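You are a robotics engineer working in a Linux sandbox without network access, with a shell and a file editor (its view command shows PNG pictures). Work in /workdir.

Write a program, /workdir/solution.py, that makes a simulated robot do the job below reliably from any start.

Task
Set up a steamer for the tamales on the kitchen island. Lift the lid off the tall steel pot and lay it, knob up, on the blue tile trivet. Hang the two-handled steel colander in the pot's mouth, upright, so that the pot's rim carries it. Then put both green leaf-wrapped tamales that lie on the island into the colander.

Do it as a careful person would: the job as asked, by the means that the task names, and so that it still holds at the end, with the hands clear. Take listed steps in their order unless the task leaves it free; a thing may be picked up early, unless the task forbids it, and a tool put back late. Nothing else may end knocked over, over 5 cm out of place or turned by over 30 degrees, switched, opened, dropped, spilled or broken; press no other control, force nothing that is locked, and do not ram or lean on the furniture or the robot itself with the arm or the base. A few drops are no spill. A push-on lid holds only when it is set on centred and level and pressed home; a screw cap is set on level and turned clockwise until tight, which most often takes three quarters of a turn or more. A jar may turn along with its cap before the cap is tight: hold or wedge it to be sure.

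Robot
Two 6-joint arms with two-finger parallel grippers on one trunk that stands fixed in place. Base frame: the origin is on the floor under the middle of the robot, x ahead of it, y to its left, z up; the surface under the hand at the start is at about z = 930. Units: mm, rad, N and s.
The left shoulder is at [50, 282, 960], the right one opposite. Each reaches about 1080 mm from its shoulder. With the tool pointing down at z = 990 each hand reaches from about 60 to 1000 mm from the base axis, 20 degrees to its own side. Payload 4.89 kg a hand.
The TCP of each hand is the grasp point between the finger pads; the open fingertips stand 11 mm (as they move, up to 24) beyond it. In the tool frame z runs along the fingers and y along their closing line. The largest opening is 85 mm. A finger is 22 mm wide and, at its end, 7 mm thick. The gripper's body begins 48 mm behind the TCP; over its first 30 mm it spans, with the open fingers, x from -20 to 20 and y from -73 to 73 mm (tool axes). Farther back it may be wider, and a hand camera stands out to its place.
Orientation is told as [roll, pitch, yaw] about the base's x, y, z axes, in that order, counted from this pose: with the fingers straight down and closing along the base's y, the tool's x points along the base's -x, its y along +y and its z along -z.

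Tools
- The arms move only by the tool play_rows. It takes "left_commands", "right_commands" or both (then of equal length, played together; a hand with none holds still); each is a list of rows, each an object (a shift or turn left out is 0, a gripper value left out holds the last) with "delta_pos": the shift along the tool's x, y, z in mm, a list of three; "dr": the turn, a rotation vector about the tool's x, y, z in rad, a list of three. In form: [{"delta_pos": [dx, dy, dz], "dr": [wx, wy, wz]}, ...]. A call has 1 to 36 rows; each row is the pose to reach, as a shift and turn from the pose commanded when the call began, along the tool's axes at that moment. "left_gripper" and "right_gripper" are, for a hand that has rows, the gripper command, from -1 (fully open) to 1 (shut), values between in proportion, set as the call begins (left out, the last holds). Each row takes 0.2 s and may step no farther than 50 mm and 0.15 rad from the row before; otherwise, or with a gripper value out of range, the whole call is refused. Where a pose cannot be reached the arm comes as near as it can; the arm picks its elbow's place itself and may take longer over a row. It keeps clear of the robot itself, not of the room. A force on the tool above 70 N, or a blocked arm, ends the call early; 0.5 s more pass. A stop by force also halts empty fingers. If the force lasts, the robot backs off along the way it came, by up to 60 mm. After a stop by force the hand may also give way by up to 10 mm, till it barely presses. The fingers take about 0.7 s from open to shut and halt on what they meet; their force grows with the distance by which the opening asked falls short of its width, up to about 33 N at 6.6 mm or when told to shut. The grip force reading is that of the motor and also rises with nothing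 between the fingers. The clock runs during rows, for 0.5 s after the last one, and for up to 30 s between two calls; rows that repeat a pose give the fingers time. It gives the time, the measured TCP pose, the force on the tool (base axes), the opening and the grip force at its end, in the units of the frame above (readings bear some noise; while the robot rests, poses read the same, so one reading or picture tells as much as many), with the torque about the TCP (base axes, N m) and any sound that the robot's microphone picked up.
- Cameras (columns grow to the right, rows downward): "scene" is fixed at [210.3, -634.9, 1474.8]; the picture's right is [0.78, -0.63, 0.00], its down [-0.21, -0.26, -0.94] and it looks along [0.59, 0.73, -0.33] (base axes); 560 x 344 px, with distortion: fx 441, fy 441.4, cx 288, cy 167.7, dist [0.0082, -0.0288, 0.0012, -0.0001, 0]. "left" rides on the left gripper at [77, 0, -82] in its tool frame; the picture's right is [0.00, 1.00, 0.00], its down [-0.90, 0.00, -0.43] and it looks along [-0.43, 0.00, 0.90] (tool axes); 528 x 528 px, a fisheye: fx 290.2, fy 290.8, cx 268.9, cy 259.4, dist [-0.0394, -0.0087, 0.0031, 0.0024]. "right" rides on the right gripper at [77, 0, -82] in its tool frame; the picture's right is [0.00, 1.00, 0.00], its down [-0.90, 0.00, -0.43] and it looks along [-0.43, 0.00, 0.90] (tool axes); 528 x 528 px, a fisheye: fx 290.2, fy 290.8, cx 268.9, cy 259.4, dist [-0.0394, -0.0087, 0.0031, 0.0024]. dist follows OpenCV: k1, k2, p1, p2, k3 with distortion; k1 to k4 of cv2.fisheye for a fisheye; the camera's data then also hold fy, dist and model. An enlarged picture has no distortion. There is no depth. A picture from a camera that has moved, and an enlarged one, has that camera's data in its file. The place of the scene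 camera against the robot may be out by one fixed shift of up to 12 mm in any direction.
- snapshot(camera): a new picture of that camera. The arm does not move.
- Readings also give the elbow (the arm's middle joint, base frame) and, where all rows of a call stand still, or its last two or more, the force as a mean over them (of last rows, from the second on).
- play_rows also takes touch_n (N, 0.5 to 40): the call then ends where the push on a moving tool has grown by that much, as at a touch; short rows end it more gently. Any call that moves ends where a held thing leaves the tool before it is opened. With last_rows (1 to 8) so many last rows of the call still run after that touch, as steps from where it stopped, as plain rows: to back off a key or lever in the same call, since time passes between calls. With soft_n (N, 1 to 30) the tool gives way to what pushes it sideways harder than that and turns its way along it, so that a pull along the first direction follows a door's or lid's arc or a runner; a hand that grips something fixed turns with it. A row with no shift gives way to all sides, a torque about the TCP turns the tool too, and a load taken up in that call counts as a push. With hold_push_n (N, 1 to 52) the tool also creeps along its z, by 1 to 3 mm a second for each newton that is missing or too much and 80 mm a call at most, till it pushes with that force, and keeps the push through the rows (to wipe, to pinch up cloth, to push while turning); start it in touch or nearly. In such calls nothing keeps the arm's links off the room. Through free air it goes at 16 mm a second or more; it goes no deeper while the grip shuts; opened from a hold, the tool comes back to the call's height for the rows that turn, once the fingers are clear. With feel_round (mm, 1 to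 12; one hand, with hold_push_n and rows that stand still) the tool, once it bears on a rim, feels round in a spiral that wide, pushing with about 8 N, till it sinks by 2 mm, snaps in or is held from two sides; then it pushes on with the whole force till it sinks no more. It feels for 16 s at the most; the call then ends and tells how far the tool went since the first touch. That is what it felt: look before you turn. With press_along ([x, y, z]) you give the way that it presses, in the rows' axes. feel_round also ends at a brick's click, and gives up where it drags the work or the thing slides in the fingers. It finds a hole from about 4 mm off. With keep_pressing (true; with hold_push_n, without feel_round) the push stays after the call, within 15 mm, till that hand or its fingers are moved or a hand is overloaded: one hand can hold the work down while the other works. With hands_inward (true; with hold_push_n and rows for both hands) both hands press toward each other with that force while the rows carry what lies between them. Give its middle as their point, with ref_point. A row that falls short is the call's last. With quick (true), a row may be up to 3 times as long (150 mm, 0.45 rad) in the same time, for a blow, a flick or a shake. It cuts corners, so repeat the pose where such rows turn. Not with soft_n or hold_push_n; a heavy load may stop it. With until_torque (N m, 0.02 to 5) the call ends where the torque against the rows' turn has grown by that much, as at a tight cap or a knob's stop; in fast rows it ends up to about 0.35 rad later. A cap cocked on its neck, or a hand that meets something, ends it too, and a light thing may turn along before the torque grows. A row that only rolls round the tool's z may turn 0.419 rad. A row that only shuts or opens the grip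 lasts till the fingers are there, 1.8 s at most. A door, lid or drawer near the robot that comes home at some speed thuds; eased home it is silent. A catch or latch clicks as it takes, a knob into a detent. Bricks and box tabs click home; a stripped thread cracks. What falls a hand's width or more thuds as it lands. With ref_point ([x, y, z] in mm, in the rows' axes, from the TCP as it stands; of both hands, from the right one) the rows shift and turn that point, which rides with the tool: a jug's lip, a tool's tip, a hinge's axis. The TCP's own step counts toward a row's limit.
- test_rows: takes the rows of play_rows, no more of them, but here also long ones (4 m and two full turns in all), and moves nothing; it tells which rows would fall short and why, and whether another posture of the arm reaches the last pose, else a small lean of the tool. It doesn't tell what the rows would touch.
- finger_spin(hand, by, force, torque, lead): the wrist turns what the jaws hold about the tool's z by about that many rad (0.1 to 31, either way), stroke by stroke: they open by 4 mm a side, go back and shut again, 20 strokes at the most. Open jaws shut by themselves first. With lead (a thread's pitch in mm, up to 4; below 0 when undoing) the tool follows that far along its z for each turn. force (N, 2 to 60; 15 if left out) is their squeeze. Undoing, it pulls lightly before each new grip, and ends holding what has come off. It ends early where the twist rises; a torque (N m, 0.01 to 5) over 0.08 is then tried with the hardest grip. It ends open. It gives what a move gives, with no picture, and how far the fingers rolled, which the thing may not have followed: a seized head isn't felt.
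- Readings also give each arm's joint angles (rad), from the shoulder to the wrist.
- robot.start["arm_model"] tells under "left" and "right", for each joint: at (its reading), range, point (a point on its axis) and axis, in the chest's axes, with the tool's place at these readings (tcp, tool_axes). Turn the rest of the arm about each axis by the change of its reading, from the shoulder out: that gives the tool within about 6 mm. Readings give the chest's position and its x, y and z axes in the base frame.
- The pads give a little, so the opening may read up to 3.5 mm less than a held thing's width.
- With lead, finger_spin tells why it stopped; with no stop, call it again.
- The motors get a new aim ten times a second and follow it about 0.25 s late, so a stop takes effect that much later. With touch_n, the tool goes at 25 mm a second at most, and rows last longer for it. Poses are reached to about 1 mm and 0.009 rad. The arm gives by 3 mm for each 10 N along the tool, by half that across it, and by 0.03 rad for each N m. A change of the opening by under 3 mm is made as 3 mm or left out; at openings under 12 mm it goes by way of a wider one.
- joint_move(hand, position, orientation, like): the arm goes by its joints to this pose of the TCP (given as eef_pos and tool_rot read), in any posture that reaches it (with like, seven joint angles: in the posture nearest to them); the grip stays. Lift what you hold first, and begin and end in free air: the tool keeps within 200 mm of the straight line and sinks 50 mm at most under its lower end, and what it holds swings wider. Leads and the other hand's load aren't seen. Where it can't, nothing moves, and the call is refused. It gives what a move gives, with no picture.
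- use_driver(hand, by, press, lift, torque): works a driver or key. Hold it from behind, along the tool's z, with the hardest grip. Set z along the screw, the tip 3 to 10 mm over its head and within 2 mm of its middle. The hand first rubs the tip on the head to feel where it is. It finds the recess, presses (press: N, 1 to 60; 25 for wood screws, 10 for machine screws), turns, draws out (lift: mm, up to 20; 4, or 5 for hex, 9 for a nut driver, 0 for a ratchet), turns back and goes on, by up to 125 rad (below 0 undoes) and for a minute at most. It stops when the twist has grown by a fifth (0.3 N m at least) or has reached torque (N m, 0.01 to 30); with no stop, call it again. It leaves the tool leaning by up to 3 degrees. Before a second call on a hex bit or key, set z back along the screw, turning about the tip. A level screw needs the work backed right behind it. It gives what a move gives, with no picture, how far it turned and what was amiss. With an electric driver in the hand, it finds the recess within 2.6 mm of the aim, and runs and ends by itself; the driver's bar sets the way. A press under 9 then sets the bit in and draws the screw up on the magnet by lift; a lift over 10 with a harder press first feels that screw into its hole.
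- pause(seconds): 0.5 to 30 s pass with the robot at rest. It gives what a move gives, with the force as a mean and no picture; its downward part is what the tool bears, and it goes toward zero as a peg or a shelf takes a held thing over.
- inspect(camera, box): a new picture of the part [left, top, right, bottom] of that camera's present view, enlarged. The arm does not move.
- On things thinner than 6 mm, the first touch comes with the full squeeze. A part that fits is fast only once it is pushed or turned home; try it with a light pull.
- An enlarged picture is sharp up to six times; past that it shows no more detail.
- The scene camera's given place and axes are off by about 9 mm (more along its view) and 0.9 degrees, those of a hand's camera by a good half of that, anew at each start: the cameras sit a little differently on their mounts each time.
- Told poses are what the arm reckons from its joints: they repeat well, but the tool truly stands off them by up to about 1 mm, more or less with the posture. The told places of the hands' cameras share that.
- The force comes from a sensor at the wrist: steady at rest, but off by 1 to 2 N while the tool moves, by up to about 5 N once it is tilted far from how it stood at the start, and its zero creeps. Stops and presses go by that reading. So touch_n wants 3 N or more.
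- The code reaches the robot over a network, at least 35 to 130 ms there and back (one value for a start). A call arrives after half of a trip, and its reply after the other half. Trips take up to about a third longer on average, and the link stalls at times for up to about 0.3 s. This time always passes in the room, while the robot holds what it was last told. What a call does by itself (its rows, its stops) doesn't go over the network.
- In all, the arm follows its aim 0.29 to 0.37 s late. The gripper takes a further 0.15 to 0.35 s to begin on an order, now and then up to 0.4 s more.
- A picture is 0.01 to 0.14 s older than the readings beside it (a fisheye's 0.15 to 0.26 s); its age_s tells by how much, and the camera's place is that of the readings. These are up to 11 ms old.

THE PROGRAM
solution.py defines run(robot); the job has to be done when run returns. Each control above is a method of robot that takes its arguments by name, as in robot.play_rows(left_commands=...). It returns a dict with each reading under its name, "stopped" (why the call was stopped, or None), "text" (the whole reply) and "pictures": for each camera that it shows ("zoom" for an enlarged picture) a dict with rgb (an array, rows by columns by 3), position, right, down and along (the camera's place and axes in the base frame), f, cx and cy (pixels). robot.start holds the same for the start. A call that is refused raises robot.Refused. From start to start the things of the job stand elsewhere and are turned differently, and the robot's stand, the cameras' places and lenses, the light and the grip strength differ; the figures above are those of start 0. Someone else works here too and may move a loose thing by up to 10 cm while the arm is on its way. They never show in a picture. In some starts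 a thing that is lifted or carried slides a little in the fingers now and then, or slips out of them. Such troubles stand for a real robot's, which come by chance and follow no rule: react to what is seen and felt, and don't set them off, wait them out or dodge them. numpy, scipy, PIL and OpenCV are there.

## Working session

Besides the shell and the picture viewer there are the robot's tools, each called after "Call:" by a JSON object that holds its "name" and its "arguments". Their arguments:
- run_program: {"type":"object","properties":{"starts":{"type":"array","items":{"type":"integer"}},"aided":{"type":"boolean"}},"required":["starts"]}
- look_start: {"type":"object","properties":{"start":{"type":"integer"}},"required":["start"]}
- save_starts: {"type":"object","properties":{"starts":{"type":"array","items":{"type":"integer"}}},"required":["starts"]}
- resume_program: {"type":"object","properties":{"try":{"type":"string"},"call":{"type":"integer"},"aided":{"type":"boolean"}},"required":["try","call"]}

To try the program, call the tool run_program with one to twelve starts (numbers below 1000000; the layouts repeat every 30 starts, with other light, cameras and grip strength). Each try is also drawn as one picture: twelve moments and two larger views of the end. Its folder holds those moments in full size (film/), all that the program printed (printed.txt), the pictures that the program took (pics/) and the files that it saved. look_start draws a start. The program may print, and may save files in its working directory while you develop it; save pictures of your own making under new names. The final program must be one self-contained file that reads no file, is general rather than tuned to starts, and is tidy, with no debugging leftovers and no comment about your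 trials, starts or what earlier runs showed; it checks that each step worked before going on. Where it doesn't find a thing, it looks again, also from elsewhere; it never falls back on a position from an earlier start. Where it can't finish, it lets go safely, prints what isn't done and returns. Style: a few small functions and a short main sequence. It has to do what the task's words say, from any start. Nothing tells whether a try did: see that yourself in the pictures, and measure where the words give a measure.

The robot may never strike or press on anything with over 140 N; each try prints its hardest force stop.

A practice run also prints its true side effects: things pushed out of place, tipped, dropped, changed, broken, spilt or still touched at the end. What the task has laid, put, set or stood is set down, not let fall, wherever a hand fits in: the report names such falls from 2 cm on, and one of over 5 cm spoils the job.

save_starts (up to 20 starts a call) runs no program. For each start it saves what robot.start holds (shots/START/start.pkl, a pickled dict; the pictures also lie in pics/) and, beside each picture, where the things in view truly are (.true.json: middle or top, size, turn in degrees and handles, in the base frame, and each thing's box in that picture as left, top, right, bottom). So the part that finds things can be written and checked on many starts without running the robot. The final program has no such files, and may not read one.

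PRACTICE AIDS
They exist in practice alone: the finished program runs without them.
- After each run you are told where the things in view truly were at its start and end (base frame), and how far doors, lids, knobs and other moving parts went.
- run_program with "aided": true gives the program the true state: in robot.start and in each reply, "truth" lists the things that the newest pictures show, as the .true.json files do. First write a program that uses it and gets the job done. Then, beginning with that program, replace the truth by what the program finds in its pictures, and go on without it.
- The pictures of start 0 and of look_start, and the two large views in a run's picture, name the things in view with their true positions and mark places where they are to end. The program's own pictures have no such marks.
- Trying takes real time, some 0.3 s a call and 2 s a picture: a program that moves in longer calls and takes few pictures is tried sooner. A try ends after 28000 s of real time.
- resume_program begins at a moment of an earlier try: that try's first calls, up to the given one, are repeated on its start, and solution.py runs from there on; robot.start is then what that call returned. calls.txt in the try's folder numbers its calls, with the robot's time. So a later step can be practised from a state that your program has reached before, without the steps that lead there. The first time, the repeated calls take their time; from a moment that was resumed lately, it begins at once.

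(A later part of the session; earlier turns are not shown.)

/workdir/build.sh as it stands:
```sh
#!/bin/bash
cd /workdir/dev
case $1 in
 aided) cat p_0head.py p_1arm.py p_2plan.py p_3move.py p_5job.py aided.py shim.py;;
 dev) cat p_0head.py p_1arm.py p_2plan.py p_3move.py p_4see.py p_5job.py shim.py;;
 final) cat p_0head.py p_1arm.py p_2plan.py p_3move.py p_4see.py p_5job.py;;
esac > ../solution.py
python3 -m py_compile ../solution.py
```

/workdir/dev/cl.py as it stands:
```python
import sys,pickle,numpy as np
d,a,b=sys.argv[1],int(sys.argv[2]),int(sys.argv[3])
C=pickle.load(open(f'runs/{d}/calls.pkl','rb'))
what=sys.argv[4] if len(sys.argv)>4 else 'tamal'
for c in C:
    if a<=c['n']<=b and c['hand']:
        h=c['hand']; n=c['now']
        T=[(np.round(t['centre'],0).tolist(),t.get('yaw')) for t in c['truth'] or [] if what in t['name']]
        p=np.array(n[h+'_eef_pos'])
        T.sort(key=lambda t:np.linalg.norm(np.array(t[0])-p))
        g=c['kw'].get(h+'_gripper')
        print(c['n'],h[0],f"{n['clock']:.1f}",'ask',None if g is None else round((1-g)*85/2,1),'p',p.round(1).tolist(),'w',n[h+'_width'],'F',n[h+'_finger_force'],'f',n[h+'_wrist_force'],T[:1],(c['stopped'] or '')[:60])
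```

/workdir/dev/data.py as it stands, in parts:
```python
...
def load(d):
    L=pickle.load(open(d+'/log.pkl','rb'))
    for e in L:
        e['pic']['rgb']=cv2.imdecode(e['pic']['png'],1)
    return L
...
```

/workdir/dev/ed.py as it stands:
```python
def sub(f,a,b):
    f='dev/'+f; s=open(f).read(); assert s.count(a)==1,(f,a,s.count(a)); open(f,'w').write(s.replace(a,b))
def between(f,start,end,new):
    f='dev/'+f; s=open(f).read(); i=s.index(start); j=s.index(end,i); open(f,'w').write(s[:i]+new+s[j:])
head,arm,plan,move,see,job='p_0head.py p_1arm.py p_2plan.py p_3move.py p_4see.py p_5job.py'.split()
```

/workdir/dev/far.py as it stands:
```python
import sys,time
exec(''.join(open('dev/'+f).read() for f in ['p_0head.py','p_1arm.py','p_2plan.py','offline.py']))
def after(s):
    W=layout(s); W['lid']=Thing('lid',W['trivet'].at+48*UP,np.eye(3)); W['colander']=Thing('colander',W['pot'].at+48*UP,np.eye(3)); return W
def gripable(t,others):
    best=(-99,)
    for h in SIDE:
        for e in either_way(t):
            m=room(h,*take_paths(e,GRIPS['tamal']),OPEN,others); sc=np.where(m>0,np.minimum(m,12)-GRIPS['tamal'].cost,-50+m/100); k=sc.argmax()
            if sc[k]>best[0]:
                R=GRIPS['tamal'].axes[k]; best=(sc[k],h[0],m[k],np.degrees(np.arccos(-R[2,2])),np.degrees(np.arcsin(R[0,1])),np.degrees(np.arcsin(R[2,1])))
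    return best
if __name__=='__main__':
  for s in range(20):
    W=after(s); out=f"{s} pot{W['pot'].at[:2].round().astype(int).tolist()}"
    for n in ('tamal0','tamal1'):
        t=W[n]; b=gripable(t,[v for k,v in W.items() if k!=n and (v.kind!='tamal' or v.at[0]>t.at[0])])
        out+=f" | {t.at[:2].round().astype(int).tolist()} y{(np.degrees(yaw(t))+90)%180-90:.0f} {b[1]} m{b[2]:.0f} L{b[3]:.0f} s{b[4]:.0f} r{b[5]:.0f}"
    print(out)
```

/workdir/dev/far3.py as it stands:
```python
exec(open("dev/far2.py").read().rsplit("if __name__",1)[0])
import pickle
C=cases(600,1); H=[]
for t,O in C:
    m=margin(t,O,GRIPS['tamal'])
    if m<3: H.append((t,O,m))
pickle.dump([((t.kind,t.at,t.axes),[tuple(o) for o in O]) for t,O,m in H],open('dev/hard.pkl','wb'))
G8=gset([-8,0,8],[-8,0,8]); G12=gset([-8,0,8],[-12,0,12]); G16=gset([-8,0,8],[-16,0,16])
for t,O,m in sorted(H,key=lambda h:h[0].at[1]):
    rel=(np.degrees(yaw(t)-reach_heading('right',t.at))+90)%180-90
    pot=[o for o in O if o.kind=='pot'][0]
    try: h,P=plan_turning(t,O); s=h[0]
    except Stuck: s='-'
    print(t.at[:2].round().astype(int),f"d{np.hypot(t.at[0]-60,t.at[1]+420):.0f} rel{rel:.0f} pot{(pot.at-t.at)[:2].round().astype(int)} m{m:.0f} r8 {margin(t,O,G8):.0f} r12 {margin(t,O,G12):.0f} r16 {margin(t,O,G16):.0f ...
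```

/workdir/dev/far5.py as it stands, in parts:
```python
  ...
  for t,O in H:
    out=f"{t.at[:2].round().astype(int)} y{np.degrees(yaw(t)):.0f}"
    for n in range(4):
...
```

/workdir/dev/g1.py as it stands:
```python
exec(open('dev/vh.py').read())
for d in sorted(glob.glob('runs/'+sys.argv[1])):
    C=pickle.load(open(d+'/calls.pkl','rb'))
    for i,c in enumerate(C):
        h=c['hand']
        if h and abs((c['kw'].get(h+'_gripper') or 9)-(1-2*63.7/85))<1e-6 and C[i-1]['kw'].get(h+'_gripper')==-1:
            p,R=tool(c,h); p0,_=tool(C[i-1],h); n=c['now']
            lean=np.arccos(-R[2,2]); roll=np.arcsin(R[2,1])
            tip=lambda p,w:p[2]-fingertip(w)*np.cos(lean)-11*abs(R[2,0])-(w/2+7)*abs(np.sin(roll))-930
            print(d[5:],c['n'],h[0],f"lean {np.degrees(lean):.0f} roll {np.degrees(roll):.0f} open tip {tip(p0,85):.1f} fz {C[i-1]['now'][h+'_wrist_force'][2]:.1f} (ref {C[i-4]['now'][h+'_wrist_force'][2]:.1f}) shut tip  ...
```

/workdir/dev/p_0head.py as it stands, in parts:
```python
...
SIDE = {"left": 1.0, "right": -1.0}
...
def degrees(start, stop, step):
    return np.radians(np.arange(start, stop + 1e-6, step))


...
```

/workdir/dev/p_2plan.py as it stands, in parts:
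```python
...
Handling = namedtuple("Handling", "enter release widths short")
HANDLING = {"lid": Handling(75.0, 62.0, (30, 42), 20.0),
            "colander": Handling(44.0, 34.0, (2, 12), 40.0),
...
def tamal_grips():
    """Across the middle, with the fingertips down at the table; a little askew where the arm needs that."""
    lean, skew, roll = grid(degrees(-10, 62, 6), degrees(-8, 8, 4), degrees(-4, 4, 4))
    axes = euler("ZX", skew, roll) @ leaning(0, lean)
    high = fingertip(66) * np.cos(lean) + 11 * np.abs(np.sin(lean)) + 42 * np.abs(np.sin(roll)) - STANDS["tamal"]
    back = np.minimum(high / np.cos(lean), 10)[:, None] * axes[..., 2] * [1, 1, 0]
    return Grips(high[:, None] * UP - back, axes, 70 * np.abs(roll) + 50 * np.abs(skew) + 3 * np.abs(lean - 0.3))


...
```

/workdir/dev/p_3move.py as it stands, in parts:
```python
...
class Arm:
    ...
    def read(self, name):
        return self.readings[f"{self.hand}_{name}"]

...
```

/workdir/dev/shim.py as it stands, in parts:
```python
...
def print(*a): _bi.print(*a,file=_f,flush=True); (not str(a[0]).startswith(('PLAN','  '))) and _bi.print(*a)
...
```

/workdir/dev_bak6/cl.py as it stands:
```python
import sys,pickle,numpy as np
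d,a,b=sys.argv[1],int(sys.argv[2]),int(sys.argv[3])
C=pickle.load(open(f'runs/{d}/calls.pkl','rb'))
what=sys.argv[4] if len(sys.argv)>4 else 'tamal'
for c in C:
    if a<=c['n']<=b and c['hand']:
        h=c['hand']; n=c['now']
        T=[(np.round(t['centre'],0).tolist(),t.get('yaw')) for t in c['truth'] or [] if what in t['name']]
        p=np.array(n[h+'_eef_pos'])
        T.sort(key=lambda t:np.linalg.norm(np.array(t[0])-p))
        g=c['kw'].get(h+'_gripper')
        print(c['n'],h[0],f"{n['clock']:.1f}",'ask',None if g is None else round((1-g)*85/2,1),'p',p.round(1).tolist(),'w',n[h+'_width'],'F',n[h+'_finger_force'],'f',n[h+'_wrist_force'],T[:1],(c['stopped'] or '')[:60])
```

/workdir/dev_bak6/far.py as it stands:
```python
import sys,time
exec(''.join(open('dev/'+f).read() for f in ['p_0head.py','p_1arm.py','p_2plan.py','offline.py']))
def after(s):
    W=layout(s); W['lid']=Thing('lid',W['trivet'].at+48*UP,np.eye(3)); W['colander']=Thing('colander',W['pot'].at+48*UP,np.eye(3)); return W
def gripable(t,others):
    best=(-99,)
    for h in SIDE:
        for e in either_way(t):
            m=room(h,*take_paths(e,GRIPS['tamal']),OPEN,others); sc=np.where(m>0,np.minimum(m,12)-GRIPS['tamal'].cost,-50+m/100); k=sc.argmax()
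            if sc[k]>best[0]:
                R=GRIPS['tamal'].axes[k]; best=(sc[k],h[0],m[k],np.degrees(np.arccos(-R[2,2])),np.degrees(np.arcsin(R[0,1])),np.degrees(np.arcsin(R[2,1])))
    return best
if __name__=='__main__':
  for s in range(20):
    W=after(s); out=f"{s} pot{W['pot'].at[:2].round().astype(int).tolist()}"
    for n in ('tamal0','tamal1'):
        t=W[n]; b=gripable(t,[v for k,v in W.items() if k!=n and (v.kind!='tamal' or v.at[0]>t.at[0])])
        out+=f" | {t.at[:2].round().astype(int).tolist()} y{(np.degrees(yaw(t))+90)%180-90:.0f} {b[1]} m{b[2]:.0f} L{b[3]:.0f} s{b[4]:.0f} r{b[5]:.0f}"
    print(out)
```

```bash
cd /workdir && python3 - <<'E'
exec(open('dev/ed.py').read())
sub(plan,"degrees(-8, 8, 4), degrees(-4, 4, 4))","degrees(-8, 8, 4), degrees(-8, 8, 4))")
sub(plan,'"lid": Handling(75.0, 62.0, (30, 42), 20.0)','"lid": Handling(75.0, 62.0, (30, 42), 32.0)')
E
python3 dev/far.py | grep -E "^(1|7|8|10|14|18) "; python3 dev/far5.py; sed -i 's/cases(600,1)/cases(1500,2,1010,800)/' dev/far3.py; python3 dev/far3.py | wc -l; python3 dev/far5.py
```

```text
1 pot[909, 67] | [768, -266] y-78 r m56 L20 s-0 r-0 | [1014, -179] y6 r m9 L26 s-8 r-0
7 pot[799, 100] | [437, -180] y68 l m56 L20 s-0 r-0 | [995, 18] y45 r m5 L56 s-0 r-0
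8 pot[885, -6] | [748, -312] y84 r m56 L20 s-0 r-0 | [1038, -225] y-26 r m8 L27 s4 r-8
10 pot[921, 72] | [525, -313] y-19 l m56 L20 s-0 r-0 | [1022, -283] y0 r m8 L26 s-8 r-0
14 pot[906, 41] | [646, -232] y-41 r m56 L20 s-0 r-0 | [1018, -167] y-57 r m-18 L33 s8 r-8
18 pot[934, 32] | [706, -235] y-7 l m36 L20 s-0 r-0 | [913, -312] y-85 r m15 L20 s-4 r-0
[ 987 -376] y93 m8
[1014 -368] y86 m5
[1025 -350] y112 m11
[1005 -331] y112 m17
[1041 -312] y81 m8
[ 954 -264] y122 m7
[ 999 -252] y145 m5
[1003 -246] y112 m16
[ 989 -232] y135 m7
[1008 -214] y123 m13
[ 963 -177] y121 m12
[957 -62] y8 m5
[918 -56] y127 m7
Counter({1: 33, 0: 13})
133
[1058 -258] y140 -> [1071 -235] y160 -> [1075 -211] y-179 none m-0
[1032 -208] y156 -> [1038 -184] y177 -> [1044 -162] y154 -> [1051 -137] y174 none m-1
[1056 -197] y101 -> [1109 -199] y72 -> [1134 -203] y93 -> [1155 -197] y117 none m-131
[1037 -165] y148 -> [1049 -138] y165 -> [1050 -116] y-172 none m-0
[1037 -151] y129 -> [1057 -129] y145 -> [1065 -109] y170 -> [1074  -82] y153 none m-18
[1030 -127] y20 -> [1026 -104] y-2 -> [1023  -75] y15 none m-0
[1046 -125] y108 -> [1089 -126] y70 -> [1115 -131] y89 -> [1140 -127] y109 none m-145
[1032 -119] y109 -> [1084 -114] y80 -> [1106 -114] y104 -> [1132 -103] y122 none m-110
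[1036  -83] y98 none m-49
[998 -78] y13 -> [989 -56] y35 -> [979 -34] y13 -> [969  -7] y29 -> [976 -29] y7 m-0
[1032  -67] y101 -> [1079  -71] y68 -> [1105  -77] y87 -> [1134  -74] y104 none m-129
[1015  -37] y106 -> [1059  -11] y136 -> [1080    6] y118 none m-28
[1014  -28] y120 -> [1044    5] y156 -> [1059   27] y137 -> [1080   43] y119 none m-18
[1024  -22] y128 -> [1043   -1] y145 -> [1060   15] y122 none m-5
[1010   -3] y128 -> [1041   38] y158 -> [1054   59] y138 none m-0
[995   2] y172 -> [995  31] y-171 none m-0
[990   4] y161 -> [992  26] y-175 -> [986  50] y-154 none m-0
[1006   23] y23 -> [999  50] y5 none m-0
[1008   32] y116 -> [1038   62] y154 -> [1054   85] y137 none m-0
[998  35] y53 -> [1030   -7] y24 -> [1026   16] y1 -> [1030  -13] y18 -> [1028    9] y-6 m-1
Counter({1: 113, 9: 18, 3: 2})
```

```bash
cd /workdir && cat > dev/moved.py <<'E'
exec(open('dev/vh.py').read())
seen=set()
for d in sorted(glob.glob('runs/*/calls.pkl')):
    C=pickle.load(open(d,'rb')); last={}
    for c in C:
        if not c.get('truth') or 'now' not in c: continue
        P=[np.array(c['now'][h+'_eef_pos']) for h in SIDE]
        for t in c['truth']:
            p=np.array(t['centre']); L=last.setdefault(t['name'],[])
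            if 'tamal' in t['name'] and len(L)<2 and all(np.linalg.norm(p-q[0])>110 for q in L) and c['n']<20 or not L: L.append([p,t.get('yaw',0),c['n']]); continue
            q=min(L,key=lambda q:np.linalg.norm(p-q[0])); m=np.linalg.norm(p-q[0])
            if 15<m<115 and abs(p[2]-q[0][2])<1.5 and p[2]<1130 and c['n']-q[2]<8 and min(np.linalg.norm(x-p) for x in P)>45:
                k=(d.split('_')[1].split('/')[0],t['name'][:8],tuple(q[0][:2]//10))
                if k not in seen: seen.add(k); print(d[5:-10],c['n'],t['name'][:14],q[0][:2],'->',p[:2],f"{m:.0f} turn {t.get('yaw',0)-q[1]:.0f} dist {min(np.hypot(p[0]-50,p[1]-s*282) for s in (1,-1)):.0f}")
            q[:]=p,t.get('yaw',0),c['n']
E
python3 dev/moved.py | tail -40
```

```text
008_start7 47 leaf-wrapped t [ 437. -180.] -> [ 479. -158.] 47 turn 0 dist 447
008_start7 49 leaf-wrapped t [ 488. -153.] -> [ 521. -137.] 37 turn -1 dist 493
008_start8 48 leaf-wrapped t [ 748. -312.] -> [ 831. -357.] 94 turn 0 dist 785
009_start11 29 colander [504. -94.] -> [ 532. -144.] 57 turn 1 dist 501
009_start11 31 colander [ 532. -145.] -> [ 541. -160.] 17 turn 1 dist 506
009_start15 49 leaf-wrapped t [ 430. -347.] -> [ 462. -344.] 32 turn 0 dist 417
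009_start15 50 leaf-wrapped t [ 462. -344.] -> [ 483. -343.] 21 turn 0 dist 437
009_start15 51 leaf-wrapped t [ 483. -343.] -> [ 524. -339.] 41 turn 0 dist 477
009_start16 45 leaf-wrapped t [ 504. -175.] -> [ 559. -161.] 57 turn 0 dist 523
009_start16 47 leaf-wrapped t [ 560. -161.] -> [ 583. -156.] 24 turn 1 dist 548
013_start0 98 leaf-wrapped t [ 963. -205.] -> [ 973. -147.] 59 turn 0 dist 933
013_start12 69 leaf-wrapped t [ 614. -165.] -> [ 543. -156.] 72 turn 0 dist 509
013_start2 42 colander [516.  24.] -> [535. -27.] 54 turn 0 dist 548
013_start45 96 leaf-wrapped t [580. -42.] -> [626.  21.] 78 turn 1 dist 632
019_start38 96 leaf-wrapped t [1038. -225.] -> [1034. -132.] 93 turn -313 dist 995
019_start38 106 leaf-wrapped t [1030. -124.] -> [1012.  -94.] 35 turn 13 dist 980
019_start41 70 leaf-wrapped t [ 432. -333.] -> [ 447. -279.] 56 turn -3 dist 397
051_start33 75 leaf-wrapped t [ 479. -197.] -> [ 563. -193.] 84 turn 0 dist 521
051_start43 46 colander [513. 209.] -> [525. 152.] 58 turn 1 dist 492
051_start43 47 colander [525. 152.] -> [532. 118.] 35 turn 0 dist 509
052_start30 105 leaf-wrapped t [ 963. -205.] -> [1018. -133.] 91 turn -2 dist 979
052_start5 108 colander [480.  20.] -> [516. -10.] 47 turn 0 dist 540
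052_start5 109 colander [516. -10.] -> [536. -26.] 26 turn 0 dist 549
```

```bash
cd /workdir && sed -i 's/cases(1500,2,1010,800)/cases(3000,3,997,800)/; /^G8=/,$d' dev/far3.py; python3 dev/far3.py; sed -i 's/out=f"{t.at\[:2\].round().astype(int)} y/out=f"pot{[o for o in O if o.kind==\x27pot\x27][0].at[:2].astype(int)} {t.at[:2].round().astype(int)} y/' dev/far5.py; time python3 dev/far5.py
```

```text
pot[824 -79] [1017 -242] y132 -> [1034 -221] y151 -> [1041 -198] y173 -> [1042 -226] y-169 m22
pot[824 -79] [1031 -237] y150 -> [1047 -218] y129 -> [ 980 -221] y54 m37
pot[824 -79] [ 986 -235] y176 -> [ 984 -205] y-168 -> [ 974 -182] y-148 -> [ 955 -159] y-132 none m-0
pot[824 -79] [1017 -229] y1 -> [1002 -178] y30 -> [ 985 -155] y46 none m-0
pot[824 -79] [1009 -225] y166 -> [1011 -199] y-175 -> [1013 -173] y166 -> [1015 -144] y-177 -> [1009 -120] y-156 m-0
pot[878 -12] [1035 -165] y172 -> [1043 -144] y148 -> [1054 -119] y166 -> [1055  -97] y-170 -> [1054  -69] y172 m-0
pot[778   0] [995 -97] y7 -> [996 -68] y-9 -> [996 -40] y9 -> [988 -16] y30 none m-0
pot[778   0] [1022  -66] y117 -> [1059  -32] y148 -> [1078  -10] y131 none m-18
pot[799 100] [1004  -28] y108 -> [1048  -28] y72 -> [1077  -33] y88 -> [1103  -30] y107 none m-80
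pot[850 158] [1000   -2] y122 -> [1031   33] y156 -> [1044   52] y133 none m-1
pot[778   0] [998   1] y156 -> [1006   29] y172 none m-0
pot[778   0] [998   2] y91 none m-1
pot[799 100] [997   6] y172 -> [997  33] y-169 -> [997  55] y166 none m-0
pot[799 100] [999   8] y167 -> [1002   37] y-176 -> [1004   66] y168 none m-0
pot[778   0] [990   9] y169 none m-0
pot[778   0] [992  24] y51 -> [1010    4] y32 -> [1019  -19] y11 -> [1019    4] y-12 none m-0
Counter({1: 166, 9: 12, 3: 3, 2: 1})
real	0m34.890s
user	0m31.926s
sys	0m3.136s
```

```bash
cd /workdir && ./build.sh dev
```

```text
(no output)
```

Call:
{"name": "run_program", "arguments": {"starts": [38,44,31,40,67,68], "aided": true}}

```text
start 38: the program ran to its end; ended at 299 s after 175 calls; force stops 0; side effects: none; picture: runs/058_start38/film.png
truly, at the start (base frame, mm): stock pot lid middle [885.0, -6.0, 1123.0], turned 10.0 degrees; tile trivet middle [699.0, 318.0, 934.0], turned 4.0 degrees; colander middle [488.0, -37.0, 992.0], turned -88.0 degrees; stock pot middle [885.0, -6.0, 1016.0], turned 9.0 degrees; leaf-wrapped tamal middle [748.0, -312.0, 944.0], turned -96.0 degrees; leaf-wrapped tamal middle [1038.0, -225.0, 944.0], turned 154.0 degrees
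truly, at the end (base frame, mm): stock pot lid middle [697.0, 315.0, 965.0], turned 43.0 degrees; tile trivet middle [699.0, 318.0, 934.0], turned 4.0 degrees; colander middle [885.0, -5.0, 1087.0], turned -120.0 degrees; stock pot middle [885.0, -6.0, 1016.0], turned 9.0 degrees; leaf-wrapped tamal middle [885.0, -6.0, 1079.0], turned -135.0 degrees; leaf-wrapped tamal middle [880.0, -8.0, 1107.0], turned 30.0 degrees
The colander is not where it was.

start 44: the program ran to its end; ended at 562 s after 308 calls; force stops 0; side effects: tamal broken; picture: runs/058_start44/film.png
truly, at the start (base frame, mm): stock pot lid middle [906.0, 41.0, 1123.0], turned 175.0 degrees; tile trivet middle [827.0, 385.0, 934.0], turned 51.0 degrees; colander middle [511.0, 20.0, 992.0], turned 90.0 degrees; stock pot middle [906.0, 41.0, 1016.0], turned 175.0 degrees; leaf-wrapped tamal middle [646.0, -232.0, 944.0], turned 139.0 degrees; leaf-wrapped tamal middle [1018.0, -167.0, 944.0], turned -57.0 degrees
truly, at the end (base frame, mm): stock pot lid middle [822.0, 385.0, 965.0], turned 153.0 degrees; tile trivet middle [827.0, 385.0, 934.0], turned 51.0 degrees; colander middle [906.0, 42.0, 1087.0], turned 90.0 degrees; stock pot middle [906.0, 41.0, 1016.0], turned 175.0 degrees; leaf-wrapped tamal middle [902.0, 43.0, 1079.0], turned 143.0 degrees; leaf-wrapped tamal middle [906.0, 42.0, 1107.0], turned -30.0 degrees
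The colander is not where it was.
The right arm did not get there: stopped in row 2 (right hand): the force on the tool changed by as much as was asked; the commanded pose now lies on the row's line, as far along as the tool got.
The tamal is not in the right hand.
The tamal is not in the right hand.
The tamal is not where it was.

start 31: the program ran to its end; ended at 355 s after 193 calls; force stops 0; side effects: none; picture: runs/058_start31/film.png
truly, at the start (base frame, mm): stock pot lid middle [909.0, 67.0, 1123.0], turned -100.0 degrees; tile trivet middle [803.0, 373.0, 934.0], turned 147.0 degrees; colander middle [551.0, 80.0, 992.0], turned 84.0 degrees; stock pot middle [909.0, 67.0, 1016.0], turned -100.0 degrees; leaf-wrapped tamal middle [768.0, -266.0, 944.0], turned 102.0 degrees; leaf-wrapped tamal middle [1014.0, -179.0, 944.0], turned -174.0 degrees
truly, at the end (base frame, mm): stock pot lid middle [800.0, 372.0, 965.0], turned -121.0 degrees; tile trivet middle [803.0, 373.0, 934.0], turned 147.0 degrees; colander middle [909.0, 70.0, 1087.0], turned 77.0 degrees; stock pot middle [910.0, 68.0, 1016.0], turned -100.0 degrees; leaf-wrapped tamal middle [911.0, 68.0, 1079.0], turned 150.0 degrees; leaf-wrapped tamal middle [907.0, 72.0, 1107.0], turned -30.0 degrees

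start 40: the program ran to its end; ended at 334 s after 190 calls; force stops 0; side effects: none; picture: runs/058_start40/film.png
truly, at the start (base frame, mm): stock pot lid middle [921.0, 72.0, 1123.0], turned -94.0 degrees; tile trivet middle [810.0, 383.0, 934.0], turned -78.0 degrees; colander middle [518.0, -39.0, 992.0], turned 86.0 degrees; stock pot middle [921.0, 72.0, 1016.0], turned -94.0 degrees; leaf-wrapped tamal middle [525.0, -313.0, 944.0], turned 161.0 degrees; leaf-wrapped tamal middle [1022.0, -283.0, 944.0], turned 0.0 degrees; block of cheese middle [530.0, 243.0, 950.0]
truly, at the end (base frame, mm): stock pot lid middle [808.0, 379.0, 965.0], turned -111.0 degrees; tile trivet middle [810.0, 383.0, 934.0], turned -78.0 degrees; colander middle [921.0, 71.0, 1087.0], turned 70.0 degrees; stock pot middle [921.0, 72.0, 1016.0], turned -94.0 degrees; leaf-wrapped tamal middle [922.0, 70.0, 1079.0], turned 180.0 degrees; leaf-wrapped tamal middle [922.0, 70.0, 1107.0], turned 148.0 degrees
no free way for the left arm.

start 67: the program ran to its end; ended at 354 s after 195 calls; force stops 0; side effects: none; picture: runs/058_start67/film.png
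truly, at the start (base frame, mm): stock pot lid middle [799.0, 100.0, 1123.0], turned 90.0 degrees; tile trivet middle [918.0, 402.0, 934.0], turned -162.0 degrees; colander middle [501.0, 153.0, 992.0], turned 95.0 degrees; stock pot middle [799.0, 100.0, 1016.0], turned 90.0 degrees; leaf-wrapped tamal middle [437.0, -180.0, 944.0], turned 68.0 degrees; leaf-wrapped tamal middle [995.0, 18.0, 944.0], turned 45.0 degrees; block of cheese middle [499.0, 420.0, 950.0]
truly, at the end (base frame, mm): stock pot lid middle [915.0, 402.0, 965.0], turned 129.0 degrees; tile trivet middle [918.0, 402.0, 934.0], turned -162.0 degrees; colander middle [798.0, 100.0, 1087.0], turned 64.0 degrees; stock pot middle [799.0, 100.0, 1016.0], turned 90.0 degrees; leaf-wrapped tamal middle [800.0, 98.0, 1079.0], turned 134.0 degrees; leaf-wrapped tamal middle [799.0, 100.0, 1106.0], turned 150.0 degrees

start 68: the program ran to its end; ended at 298 s after 180 calls; force stops 0; side effects: none; picture: runs/058_start68/film.png
truly, at the start (base frame, mm): stock pot lid middle [885.0, -6.0, 1123.0], turned 10.0 degrees; tile trivet middle [699.0, 318.0, 934.0], turned 4.0 degrees; colander middle [488.0, -37.0, 992.0], turned -88.0 degrees; stock pot middle [885.0, -6.0, 1016.0], turned 10.0 degrees; leaf-wrapped tamal middle [748.0, -312.0, 944.0], turned -96.0 degrees; leaf-wrapped tamal middle [1038.0, -225.0, 944.0], turned 154.0 degrees; block of cheese middle [530.0, 286.0, 950.0]
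truly, at the end (base frame, mm): stock pot lid middle [698.0, 320.0, 965.0], turned 59.0 degrees; tile trivet middle [699.0, 318.0, 934.0], turned 4.0 degrees; colander middle [881.0, -6.0, 1087.0], turned -30.0 degrees; stock pot middle [885.0, -6.0, 1016.0], turned 10.0 degrees; leaf-wrapped tamal middle [878.0, 3.0, 1104.0], turned -46.0 degrees; leaf-wrapped tamal middle [891.0, -4.0, 1078.0], turned 30.0 degrees
The tamal is not where it was.
```

```bash
cd /workdir && cut -c1-170 runs/058_start44/trace.txt | grep -v "SURVEY" | sed -n '12,70p'; python3 dev/g1.py '058*'; grep -B3 -A3 "no free way" runs/058_start40/trace.txt | cut -c1-250
```

```text
  [58] CLOSE colander[543, -53, 1055] t0 e[1, 0, 0]
  [61] CLOSE colander[542, -53, 1055] t0 e[0, 0, 0]
    [62] stop stopped in row 2 (right hand): the force on the tool changed by as much as was asked; the 
The right arm did not get there: stopped in row 2 (right hand): the force on the tool changed by as much as was asked; the commanded pose now lies on the row's line, as f
  [71] PLAN colander left 4.8 [ 806.   77. 1130.]
  [74] CLOSE colander[541, -54, 1055] t0 e[-1, -1, 0]
  [77] CLOSE colander[541, -54, 1055] t0 e[-1, -1, 0]
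  [80] CLOSE colander[541, -54, 1055] t0 e[-1, -1, 0]
  [88] LOAD colander[879, 38, 1261] t8 e[-1, -2, 1] -> pot[904, 40, 1102] t0 e[-2, -1, 0]
    [90] stop stopped in row 21 (left hand): the force on the tool changed by as much as was asked; the 
  [98] PLAN tamal left -0.3 [ 904.   43. 1082.]
  [101] CLOSE tamal[645, -232, 944] t0 e[-1, 0, 0]
  [104] CLOSE tamal[646, -233, 944] t0 e[0, -1, 0]
  [107] CLOSE tamal[648, -232, 944] t0 e[2, 0, 0]
  [117] LOAD tamal[872, 62, 1187] t10 e[0, -1, 1] -> colander[903, 41, 1150] t0 e[-3, -1, 0]
    [119] stop stopped in row 23 (left hand): the force on the tool changed by as much as was asked; the 
  [124] INSIDE True
  [129] PLAN tamal left -inf None
  [129] PLAN tamal left -inf None
  [138] PLAN tamal right 3.0 [ 903.   42. 1110.]
  [142] CLOSE tamal[973, -214, 944] t0 e[0, 0, 0]
  [145] CLOSE tamal[973, -214, 944] t0 e[0, 0, 0]
  [148] CLOSE tamal[973, -214, 944] t0 e[0, 0, 0]
    [150] stop stopped in row 10 (right hand): the held thing left the tool; the commanded pose is now th
    [154] stop stopped in row 10 (right hand): the held thing left the tool; the commanded pose is now th
    [158] stop stopped in row 11 (right hand): the held thing left the tool; the commanded pose is now th
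The tamal is not in the right hand.
  [167] INSIDE False
  [173] PLAN tamal right 1.7 [ 904.   41. 1110.]
  [177] CLOSE tamal[965, -218, 944] t0 e[-1, -5, 0]
  [180] CLOSE tamal[965, -218, 944] t0 e[-1, -5, 0]
  [183] CLOSE tamal[964, -219, 944] t0 e[-2, -6, 0]
The tamal is not in the right hand.
  [202] INSIDE False
  [208] PLAN tamal right 2.3 [ 903.   42. 1110.]
  [212] CLOSE tamal[956, -215, 944] t0 e[2, 5, 0]
  [215] CLOSE tamal[956, -216, 944] t0 e[2, 4, 0]
The tamal is not where it was.
  [224] INSIDE False
  [230] PLAN tamal right -1.6 [ 905.   40. 1109.]
  [230] PLAN tamal right 10.3 [599.   1. 949.]
  [234] CLOSE tamal[952, -224, 944] t0 e[-2, -4, 0]
  [237] CLOSE tamal[952, -224, 944] t0 e[-2, -4, 0]
  [240] CLOSE tamal[952, -224, 944] t0 e[-2, -4, 0]
    [250] stop stopped in row 13 (right hand): the held thing left the tool; the commanded pose is now th
  [258] LOAD tamal[600, 1, 997] t0 e[-1, 1, 4]
    [260] stop stopped in row 11 (right hand): the force on the tool changed by as much as was asked; the
  [269] PLAN tamal left 8.2 [ 902.   44. 1109.]
  [272] CLOSE tamal[601, 0, 944] t0 e[-2, 1, 0]
  [275] CLOSE tamal[601, 0, 944] t0 e[-2, 1, 0]
  [278] CLOSE tamal[604, -3, 944] t0 e[1, -2, 0]
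  [296] LOAD tamal[870, 62, 1187] t0 e[-3, 0, 3] -> colander[905, 42, 1150] t0 e[-1, 0, 0]
    [298] stop stopped in row 20 (left hand): the force on the tool changed by as much as was asked; the 
  [303] INSIDE True
  cpu 39
058_start31 82 r lean 20 roll 0 open tip 1.2 fz 0.8 (ref 0.4) shut tip low -3.7 end 1.7 w 65.5 F 9.8 fz -1.6
058_start31 112 l lean 14 roll -0 open tip 1.2 fz 0.8 (ref 0.5) shut tip low -3.8 end 1.7 w 66.1 F 8.5 fz -1.5
058_start31 143 r lean 26 roll 0 open tip 0.1 fz 0.7 (ref 0.2) shut tip low -4.5 end 1.6 w 67.5 F 17.1 fz -1.4
058_start31 173 l lean 26 roll -0 open tip 0.6 fz 1.5 (ref 0.9) shut tip low -4.0 end 2.7 w 66.1 F 8.7 fz -1.1
058_start38 93 r lean 14 roll 0 open tip 1.3 fz -0.5 (ref -0.4) shut tip low -3.7 end 2.6 w 66.0 F 8.0 fz -2.0
058_start38 125 r lean 27 roll -8 open tip 0.1 fz 0.3 (ref -0.3) shut tip low -3.2 end 2.8 w 66.7 F 14.4 fz -1.4
058_start38 155 r lean 26 roll -0 open tip -0.1 fz 0.0 (ref -0.1) shut tip low -4.7 end 1.7 w 65.5 F 7.0 fz -1.6
058_start40 82 l lean 26 roll 0 open tip 0.8 fz 2.3 (ref 2.3) shut tip low -3.9 end 1.7 w 65.7 F 9.8 fz -0.1
058_start40 114 r lean 20 roll -0 open tip 0.0 fz 0.7 (ref -0.8) shut tip low -4.8 end 1.5 w 68.0 F 23.7 fz -0.5
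058_start40 144 l lean 26 roll 0 open tip 0.7 fz 1.4 (ref 2.1) shut tip low -3.9 end 3.0 w 65.7 F 10.5 fz -0.4
058_start40 170 l lean 32 roll 0 open tip -0.1 fz 1.8 (ref 1.8) shut tip low -4.4 end 2.9 w 66.7 F 17.0 fz -0.3
058_start44 109 l lean 14 roll 0 open tip 0.8 fz 0.9 (ref 0.3) shut tip low -4.2 end 2.4 w 66.4 F 14.3 fz -2.4
058_start44 150 r lean 32 roll 0 open tip 0.3 fz 1.1 (ref 0.3) shut tip low -4.0 end 1.3 w 64.4 F 2.5 fz 1.1
058_start44 185 r lean 32 roll 0 open tip -0.1 fz 1.0 (ref 0.3) shut tip low -4.4 end 2.0 w 64.4 F 0.0 fz -0.1
058_start44 242 r lean 20 roll 0 open tip 0.5 fz 0.0 (ref 0.2) shut tip low -4.3 end 1.9 w 64.4 F 0.0 fz 0.2
058_start44 280 l lean 26 roll -0 open tip 0.5 fz 0.8 (ref 1.2) shut tip low -4.1 end 3.1 w 64.0 F 0.1 fz -0.1
058_start67 83 l lean 20 roll 0 open tip 0.7 fz 0.0 (ref -0.4) shut tip low -4.1 end 2.0 w 66.1 F 8.7 fz -2.4
058_start67 130 r lean 56 roll -1 open tip 1.8 fz 7.4 (ref 4.7) shut tip low -1.0 end 3.1 w 69.3 F 18.0 fz 9.6
058_start67 175 l lean 20 roll -0 open tip 0.4 fz 1.1 (ref 0.0) shut tip low -4.4 end 1.9 w 66.1 F 8.6 fz -2.0
058_start68 99 r lean 27 roll -8 open tip -0.7 fz 1.1 (ref 1.0) shut tip low -4.0 end 3.4 w 67.6 F 8.6 fz -0.9
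058_start68 129 r lean 14 roll -0 open tip 0.8 fz 1.0 (ref 1.1) shut tip low -4.2 end 3.5 w 66.4 F 5.4 fz -1.0
058_start68 160 l lean 26 roll 0 open tip 1.1 fz -1.2 (ref -0.9) shut tip low -3.5 end 2.0 w 66.4 F 5.1 fz -3.1
  [136] CLOSE tamal[598, 0, 944] t0 e[-1, 1, 0]
  [139] CLOSE tamal[597, 0, 944] t0 e[-2, 1, 0]
  [142] CLOSE tamal[599, -1, 944] t0 e[0, 0, 0]
no free way for the left arm.
    [149] stop stopped in row 7 (left hand): the force on the tool changed by as much as was asked; the c
  [154] INSIDE False
  [159] SURVEY True in=1 colander[922, 73, 1150] t0 e[1, 2, 0] 0.48 | lid[811, 382, 982] t4 e[2, 2, -4] 0.58 | pot[922, 73, 1102] t0 e[1, 1, 0] 0.08 | trivet[807, 381, 938] t0 e[-3, -2, 0] 0.02 | block[531, 243, 950] t0  0.60 | tamal[588, -1, 944] t0
```

```bash
cd /workdir && python3 dev/cl.py runs/058_start44 146 163 tamal | cut -c1-220; sed -n '149,152p' runs/058_start44/calls.txt | cut -c1-300; cat runs/053*/x.txt | head -70 | cut -c1-110
```

```text
149 275.5 s play_rows
150 279.1 s play_rows
151 280.6 s play_rows
152 281.5 s play_rows
shut 36.5 43.0
knob 38 1.4:38.3/0/0 2.4:38.3/0/1 3.5:38.3/0/1 4.5:38.3/0/0 5.6:38.3/0/1
knob 37.5 1.3:37.3/0/-1 2.4:37.3/0/-1 3.4:37.3/0/-1 4.5:37.3/0/0 5.5:37.3/0/-1
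knob 37 1.4:37.3/0/-1 2.4:37.3/0/-1 3.5:37.3/0/-0 4.5:37.3/1/2 5.6:37.3/0/-1
knob 36.5 1.3:36.5/0/-1 2.4:36.5/0/-2 3.4:36.5/0/-2 4.5:36.5/0/-2 5.5:36.5/0/-1
knob 36 1.4:36.5/0/-1 2.4:36.5/0/-2 3.5:36.5/0/-2 4.5:36.5/0/-2 5.6:36.5/0/-1
knob 35.5 1.3:36.5/4/-1 2.4:36.5/3/-1 3.4:36.5/3/-1 4.5:36.5/4/-1 5.5:36.5/3/-1
knob 35 1.5:36.5/20/-1 2.6:36.5/21/-1 3.7:36.5/20/-2 4.7:36.5/21/-2 5.8:36.5/21/-2
knob 34.5 1.5:36.5/21/-1 2.6:36.5/21/-1 3.6:36.5/20/-1 4.7:36.5/20/-1 5.7:36.5/20/-1
knob 34 1.4:36.5/16/-1 2.4:36.5/16/-1 3.5:36.5/17/-2 4.5:36.5/17/-1 5.6:36.5/17/-1
knob 33.5 1.5:36.5/17/1 2.6:36.5/16/1 3.6:36.5/17/2 4.7:36.5/16/2 5.7:36.5/17/2
knob 33 1.6:36.5/20/-1 2.6:36.5/20/-1 3.7:36.5/21/-1 4.7:36.5/20/-1 5.8:36.5/21/-1
knob 32.5 1.3:36.5/25/-1 2.4:36.5/24/-1 3.4:36.5/24/-1 4.5:36.5/24/-1 5.5:36.5/25/-1
knob 32 2.0:36.5/25/-1 3.1:36.5/24/-1 4.1:36.5/25/-1 5.2:36.5/24/-1 6.3:36.5/25/-1
knob 31 1.6:36.5/33/-1 2.6:36.5/32/-1 3.7:36.5/33/-1 4.7:36.5/33/-1 5.8:36.5/32/-1
knob 30 1.9:36.5/42/-1 3.0:36.5/41/-1 4.0:36.5/41/-1 5.1:36.5/42/-1 6.1:36.5/41/-0
knob 29 2.2:36.5/42/-1 3.3:36.5/41/-1 4.3:36.5/41/-1 5.4:36.5/42/-1 6.5:36.5/41/-0Traceback (most recent call last):
  File "/workdir/dev/cl.py", line 3, in <module>
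    C=pickle.load(open(f'runs/{d}/calls.pkl','rb'))
                  ~~~~^^^^^^^^^^^^^^^^^^^^^^^^^^^^
FileNotFoundError: [Errno 2] No such file or directory: 'runs/runs/058_start44/calls.pkl'
```

```bash
cd /workdir && python3 dev/cl.py 058_start44 146 163 tamal | cut -c1-220; python3 - <<'E'
import pickle
C=pickle.load(open('runs/058_start44/calls.pkl','rb'))
for c in C[148:153]: print(c['n'],c['now']['clock'],c['stopped'])
E
python3 dev/cl.py 052_start33 82 86 tamal | cut -c1-220
```

```text
146 r 273.1 ask None p [969.8, -213.2, 949.4] w 85.2 F 0.1 f [0.6, 1.4, 0.3] [([973.0, -214.0, 944.0], -12.0)] 
149 r 275.5 ask 85.0 p [970.3, -213.5, 945.5] w 85.2 F 0.1 f [0.3, 1.9, 1.1] [([973.0, -214.0, 944.0], -12.0)] 
150 r 279.1 ask 63.7 p [969.2, -213.0, 950.8] w 64.4 F 2.5 f [0.7, 1.1, 1.1] [([974.0, -214.0, 944.0], -14.0)] stopped in row 10 (right hand): the held thing left the tool
151 r 280.6 ask 63.7 p [969.2, -213.0, 950.8] w 64.4 F 2.2 f [0.6, 1.1, 0.6] [([974.0, -214.0, 944.0], -14.0)] 
152 r 281.5 ask None p [969.2, -213.0, 950.8] w 64.4 F 2.8 f [0.5, 1.0, 0.4] [([974.0, -214.0, 944.0], -14.0)] 
153 r 283.2 ask 85.0 p [970.1, -213.3, 945.7] w 85.2 F 0.1 f [0.4, 1.0, 0.3] [([974.0, -214.0, 944.0], -14.0)] 
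154 r 286.1 ask 60.5 p [969.7, -213.5, 951.4] w 61.6 F 0.3 f [0.2, 1.2, 0.9] [([975.0, -214.0, 944.0], -15.0)] stopped in row 10 (right hand): the held thing left the tool
155 r 287.6 ask 60.5 p [969.8, -213.4, 951.5] w 62.0 F 0.2 f [0.2, 1.8, 0.6] [([975.0, -214.0, 944.0], -15.0)] 
156 r 288.6 ask None p [969.8, -213.4, 951.5] w 62.0 F 0.3 f [0.3, 1.8, 0.5] [([975.0, -214.0, 944.0], -15.0)] 
157 r 290.4 ask 85.0 p [969.8, -213.2, 945.3] w 84.8 F 0.1 f [0.4, 1.3, 0.3] [([975.0, -214.0, 944.0], -15.0)] 
158 r 293.1 ask 57.3 p [969.6, -213.5, 952.1] w 57.6 F 0.8 f [1.8, 1.4, 3.0] [([976.0, -214.0, 944.0], -15.0)] stopped in row 11 (right hand): the held thing left the tool
159 r 294.6 ask 57.3 p [969.6, -213.6, 952.0] w 58.0 F 1.6 f [0.7, 0.7, 0.6] [([976.0, -215.0, 944.0], -15.0)] 
160 r 295.5 ask None p [969.6, -213.6, 952.1] w 57.6 F 1.6 f [0.5, 0.9, 0.5] [([976.0, -215.0, 944.0], -15.0)] 
161 r 297.0 ask None p [960.3, -212.3, 979.0] w 57.6 F 1.2 f [0.7, 1.4, -0.9] [([967.0, -214.0, 970.0], -16.0)] 
163 r 300.6 ask 80.0 p [960.4, -212.1, 979.6] w 80.8 F 0.0 f [0.9, 1.3, 0.1] [([966.0, -213.0, 944.0], -16.0)] 
148 274.3 None
149 275.5 None
150 279.1 stopped in row 10 (right hand): the held thing left the tool; the commanded pose is now the measured one
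151 280.6 None
152 281.5 None
83 l 165.5 ask 85.0 p [469.9, -198.9, 944.5] w 84.8 F 0.2 f [-1.4, 1.3, -0.4] [([473.0, -198.0, 944.0], -166.0)] 
84 l 170.2 ask 63.7 p [469.9, -199.2, 952.3] w 63.7 F 0.0 f [-1.3, 1.0, -0.9] [([474.0, -198.0, 944.0], -166.0)] 
85 l 170.7 ask 63.7 p [469.8, -199.1, 952.2] w 64.5 F 2.2 f [-1.1, 1.2, -1.0] [([474.0, -198.0, 944.0], -166.0)] stopped in row 1 (left hand): the held thing left the tool; 
86 l 171.7 ask None p [469.7, -199.1, 952.2] w 64.0 F 2.2 f [-0.5, 1.0, -1.0] [([474.0, -198.0, 944.0], -166.0)] 
```

```bash
cd /workdir && ls runs/04[3-9]* runs/050* | grep -v "^$" | tr '\n' ' ' | sed 's/calls.txt film film.png//g; s/pics printed.txt solution.py//g' | cut -c1-1500; echo; cat dev/manyshow.py; python3 - <<'E'
import pickle
for d,n in (('058_start31',143),('058_start40',114),('058_start40',170),('058_start44',109),('058_start38',125),('051_start61',138),('058_start67',130)):
    C=pickle.load(open(f'runs/{d}/calls.pkl','rb')); h=C[n]['hand']
    yaw=lambda c:[t['yaw'] for t in c['truth'] or [] if 'tamal' in t['name'] and abs(t['centre'][0]-c['now'][h+'_eef_pos'][0])<30 and abs(t['centre'][1]-c['now'][h+'_eef_pos'][1])<30][:1]
    print(d,yaw(C[n-1]),yaw(C[n]),[(c['now'][h+'_width'],c['now'][h+'_finger_force']) for c in C[n:n+12] if c['hand']==h])
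E
```

```text
runs/043_start33:   runs/043_start34:   runs/043_start40:   runs/043_start43:   runs/043_start44:   runs/043_start47:   runs/043_start60:   runs/043_start61:   runs/043_start62:   runs/043_start63:   runs/043_start64:   runs/043_start65:   runs/044_start33:  many.pkl  runs/044_start34:  many.pkl  runs/044_start40:  many.pkl  runs/044_start43:  many.pkl  runs/044_start44:  many.pkl  runs/044_start47:  many.pkl  runs/044_start60:  many.pkl  runs/044_start61:  many.pkl  runs/044_start62:  many.pkl  runs/044_start63:  many.pkl  runs/044_start64:  many.pkl  runs/044_start65:  many.pkl  runs/045_start33:  many.pkl  runs/045_start34:  many.pkl  runs/045_start43:  many.pkl  runs/045_start44:  many.pkl  runs/045_start60:  many.pkl  runs/045_start61:  many.pkl  runs/045_start63:  many.pkl  runs/046_start33:  many.pkl  runs/046_start34:  many.pkl  runs/046_start63:  many.pkl  runs/047_start33:  frames.pkl  runs/048_start33:   runs/049_start33:  many.pkl  runs/049_start34:  many.pkl  runs/049_start63:  many.pkl  runs/050_start33:  many.pkl  runs/050_start34:  many.pkl  runs/050_start44:  many.pkl  runs/050_start63:  many.pkl  

import pickle,glob,sys,numpy as np,collections
T=collections.defaultdict(lambda:[0,0,0,0])
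for d in sorted(sum((glob.glob('runs/'+p) for p in sys.argv[1:]),[])):
    f=glob.glob(d+'/**/many.pkl',recursive=True)
    if not f: continue
    L=pickle.load(open(f[0],'rb'))
    for name in dict.fromkeys(x['name'] for x in L):
        S=[x for x in L if x['name']==name]; a=S[0]
        for x in S: i=2*(x['events']>0); T[x['proc']][i]+=x['bad']; T[x['proc']][i+1]+=1
        print(d[14:],a['hand'][0],f"L{a['lean']:.0f}",' '.join(f"{x['proc']}{x['seq'][2]['f']:.0f}"+(f"!({x['contact']:.0f})" if x['bad'] else '') for x in S))
print('fresh bad/n, dented bad/n',dict(T))
058_start31 [-174.0] [-171.0] [(67.5, 17.1), (68.0, 17.0), (68.0, 16.9), (68.0, 17.2), (68.0, 17.0), (68.0, 16.8), (68.0, 17.1), (67.5, 16.1)]
058_start40 [0.0] [2.0] [(68.0, 23.7), (68.0, 23.3), (68.0, 23.5), (67.7, 22.2), (66.0, 13.5), (66.0, 13.4), (66.0, 12.6), (66.0, 13.0)]
058_start40 [148.0] [147.0] [(66.7, 17.0), (66.7, 16.6), (66.7, 16.5), (66.7, 16.6), (66.7, 16.7), (66.7, 16.4), (66.3, 14.7), (80.9, 0.0)]
058_start44 [139.0] [136.0] [(66.4, 14.3), (66.4, 14.4), (66.4, 14.1), (66.4, 14.5), (66.4, 14.9), (66.4, 14.2), (65.6, 10.6), (80.0, 0.1)]
058_start38 [154.0] [154.0] [(66.7, 14.4), (66.7, 13.7), (66.7, 14.5), (66.7, 13.9), (66.7, 14.2), (66.7, 14.4), (66.7, 14.3), (66.7, 14.3)]
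051_start61 [-174.0] [-170.0] [(67.2, 17.1), (67.2, 17.4), (67.2, 16.8), (64.4, 0.0), (80.4, 0.1), (80.4, 0.1), (80.4, 0.0), (85.3, 0.0)]
058_start67 [45.0] [46.0] [(69.3, 18.0), (69.3, 17.5), (69.3, 17.4), (66.8, 10.0), (66.8, 9.6), (66.8, 10.3), (66.1, 9.3), (80.1, 0.1)]
```

```bash
cd /workdir && grep -il "broken" -r runs/04[3-9]* runs/05* --include=*.txt | head; ls runs/050_start33 runs/050_start33/film; python3 dev/manyshow.py '045*' '046*' '049*' | cut -c1-200; sed -n '/^def run/,$p' dev/many.py
```

```text
runs/050_start33:
calls.txt
film
film.png
many.pkl
pics
printed.txt
solution.py

runs/050_start33/film:
00_0s.png
01_19s.png
02_41s.png
03_64s.png
04_95s.png
05_127s.png
06_169s.png
07_221s.png
08_281s.png
09_350s.png
10_434s.png
11_517s.png
def run(robot):
    job=Job(robot); job.things=truth_things(robot.start['truth']); LOG=[]
    for arm in job.arms.values(): job.park(arm)
    T=robot.snapshot(camera='scene')['truth']; job.things=truth_things(T)
    rng=np.random.default_rng(int.from_bytes(os.urandom(4),'little'))
    def now(arm,th):
        t=min((t for t in truth_things(arm.readings['truth']).values() if t.kind=='tamal'),key=lambda t:gap(t.at,th.at),default=th)
        return t if t.axes[:,0]@th.axes[:,0]>0 else either_way(t)[1]
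    for name in sorted((k for k in job.things if 'tamal' in k),key=lambda k:job.things[k].at[0])[:NT]:
      for again in range(2):
        th=job.things[name]; L=degrees(2,56,6); G=flat(L); G=G._replace(cost=10*np.abs(L-rng.choice(LEANS)*np.pi/180))
        plan=max((plan_move(h,e,G,onto(th.at,yaw(e)+np.array([0.0])),job.others(name)) for h in SIDE for e in either_way(th)),key=lambda p:p.score)
        if not plan.put: break
        arm=job.arms[plan.hand]; th=plan.thing
        try: job.travel(arm,plan.take[0],OPEN)
        except Stuck as e: break
        if gap(now(arm,th).at,th.at)>5: job.things[name]=now(arm,th); job.park(arm); continue
        lean=np.arccos(-plan.take[1][1][2,2]); ext=22/np.cos(lean)+25*np.tan(lean)
        def rd(s): return dict(w=arm.read('width'),f=arm.read('finger_force'),s=s,t=arm.readings['clock'],F=arm.read('wrist_force'))
        contact,events=69.3,0
        try:
          for k in range(N):
            proc=str(rng.choice(PROCS)); t=now(arm,th)
            if gap(t.at,th.at)>35 or events>=EV: break
            sgn=1 if (np.cross(th.axes[:,0],t.axes[:,0])[2]<0) else -1
            p,R=(x[0] for x in take_paths(t,flat(lean,sgn*np.arctan(5/ext)*(proc=='D')))); p,R=p[1],R[1]
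            back=-np.sign((t.at-th.at)@R[:,1]+1e-3)*R[:,1]
            p=p+(4.5 if proc=='O' else rng.uniform(0,1))*back
            ask=contact-5.5
            arm.go([(p,R)],12); seq=[rd(None)]; P=arm.pose()
            exec(CODE[proc],globals(),dict(arm=arm,P=P,p=P[0],R=P[1],ask=ask,contact=contact,S=(S:=[]),back=back))
            seq.append(rd(next((s for s in S if s),None))); seq.append(rd(arm.play([arm.pose()])))
            w,f=seq[2]['w'],seq[2]['f']; est=w+f/2.5
            bad=bool(seq[1]['s']) or bool(seq[2]['s']) or abs(seq[1]['w']-w)>1.2 or est<contact-1.8
            LOG.append(dict(name=name,hand=plan.hand,k=k,lean=np.degrees(lean),proc=proc,seq=seq,bad=bad,contact=contact,events=events,ask=arm.asked))
            arm.play([arm.pose()],OPEN)
            if bad:
                events+=1; arm.play([arm.pose()]*5); t=now(arm,th)
                p,R=(x[0] for x in take_paths(t,flat(lean))); arm.go([(p[1],R[1])],12)
                for a in np.arange(contact-1.5,45,-1.5):
                    arm.play([arm.pose()],float(a)); w,f=arm.read('width'),arm.read('finger_force'); arm.play([arm.pose()],OPEN)
                    if f>1.6: contact=w+f/2.5; break
          arm.go([plan.take[0]],25); job.park(arm)
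        except Stuck as e: print(e); pickle.dump(LOG,open('many.pkl','wb')); return
        break
    pickle.dump(LOG,open('many.pkl','wb'))
CODE=dict(
A="S.append(arm.play([P],ask))",
D="S.append(arm.play([P],ask))",
O="S.append(arm.play([P],ask))",
M="S.append(arm.play([P],contact-1.4)); S.append(arm.play([arm.pose()],contact-3.95))",
P="S.append(arm.play([P],contact+2.5)); S.append(arm.play([arm.pose()],ask))",
C="S.append(arm.play([(p-7*UP,R)])); p,R=arm.pose(); S.append(arm.play([(p+z*UP,R) for z in [0,0,0,.7,1.4,2.1,2.8,3.5,4.2,4.9,5.6,7]],ask))",
Q="S.append(arm.play([(p+z*UP,R) for z in [0,0,1,2.5,4,5.5,7,8.5]],ask)); p,R=arm.pose(); S.append(arm.play([(p-5*UP,R)]))",
H="S.append(arm.play([P]*8,ask,soft_n=10))",
)
def press(dz,wait,rate): return f"S.append(arm.play([(p-{dz}*UP,R)])); p,R=arm.pose(); S.append(arm.play([(p+max(k-{wait},0)*{rate}*UP,R) for k in range(1,int({wait}+{dz}/{rate})+1)],ask))"
CODE.update(C=press(7,3,.7),E=press(9,1,1.0),F=press(10,0,1.5))Traceback (most recent call last):
  File "/workdir/dev/manyshow.py", line 9, in <module>
    for x in S: i=2*(x['events']>0); T[x['proc']][i]+=x['bad']; T[x['proc']][i+1]+=1
                     ~^^^^^^^^^^
KeyError: 'events'
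```

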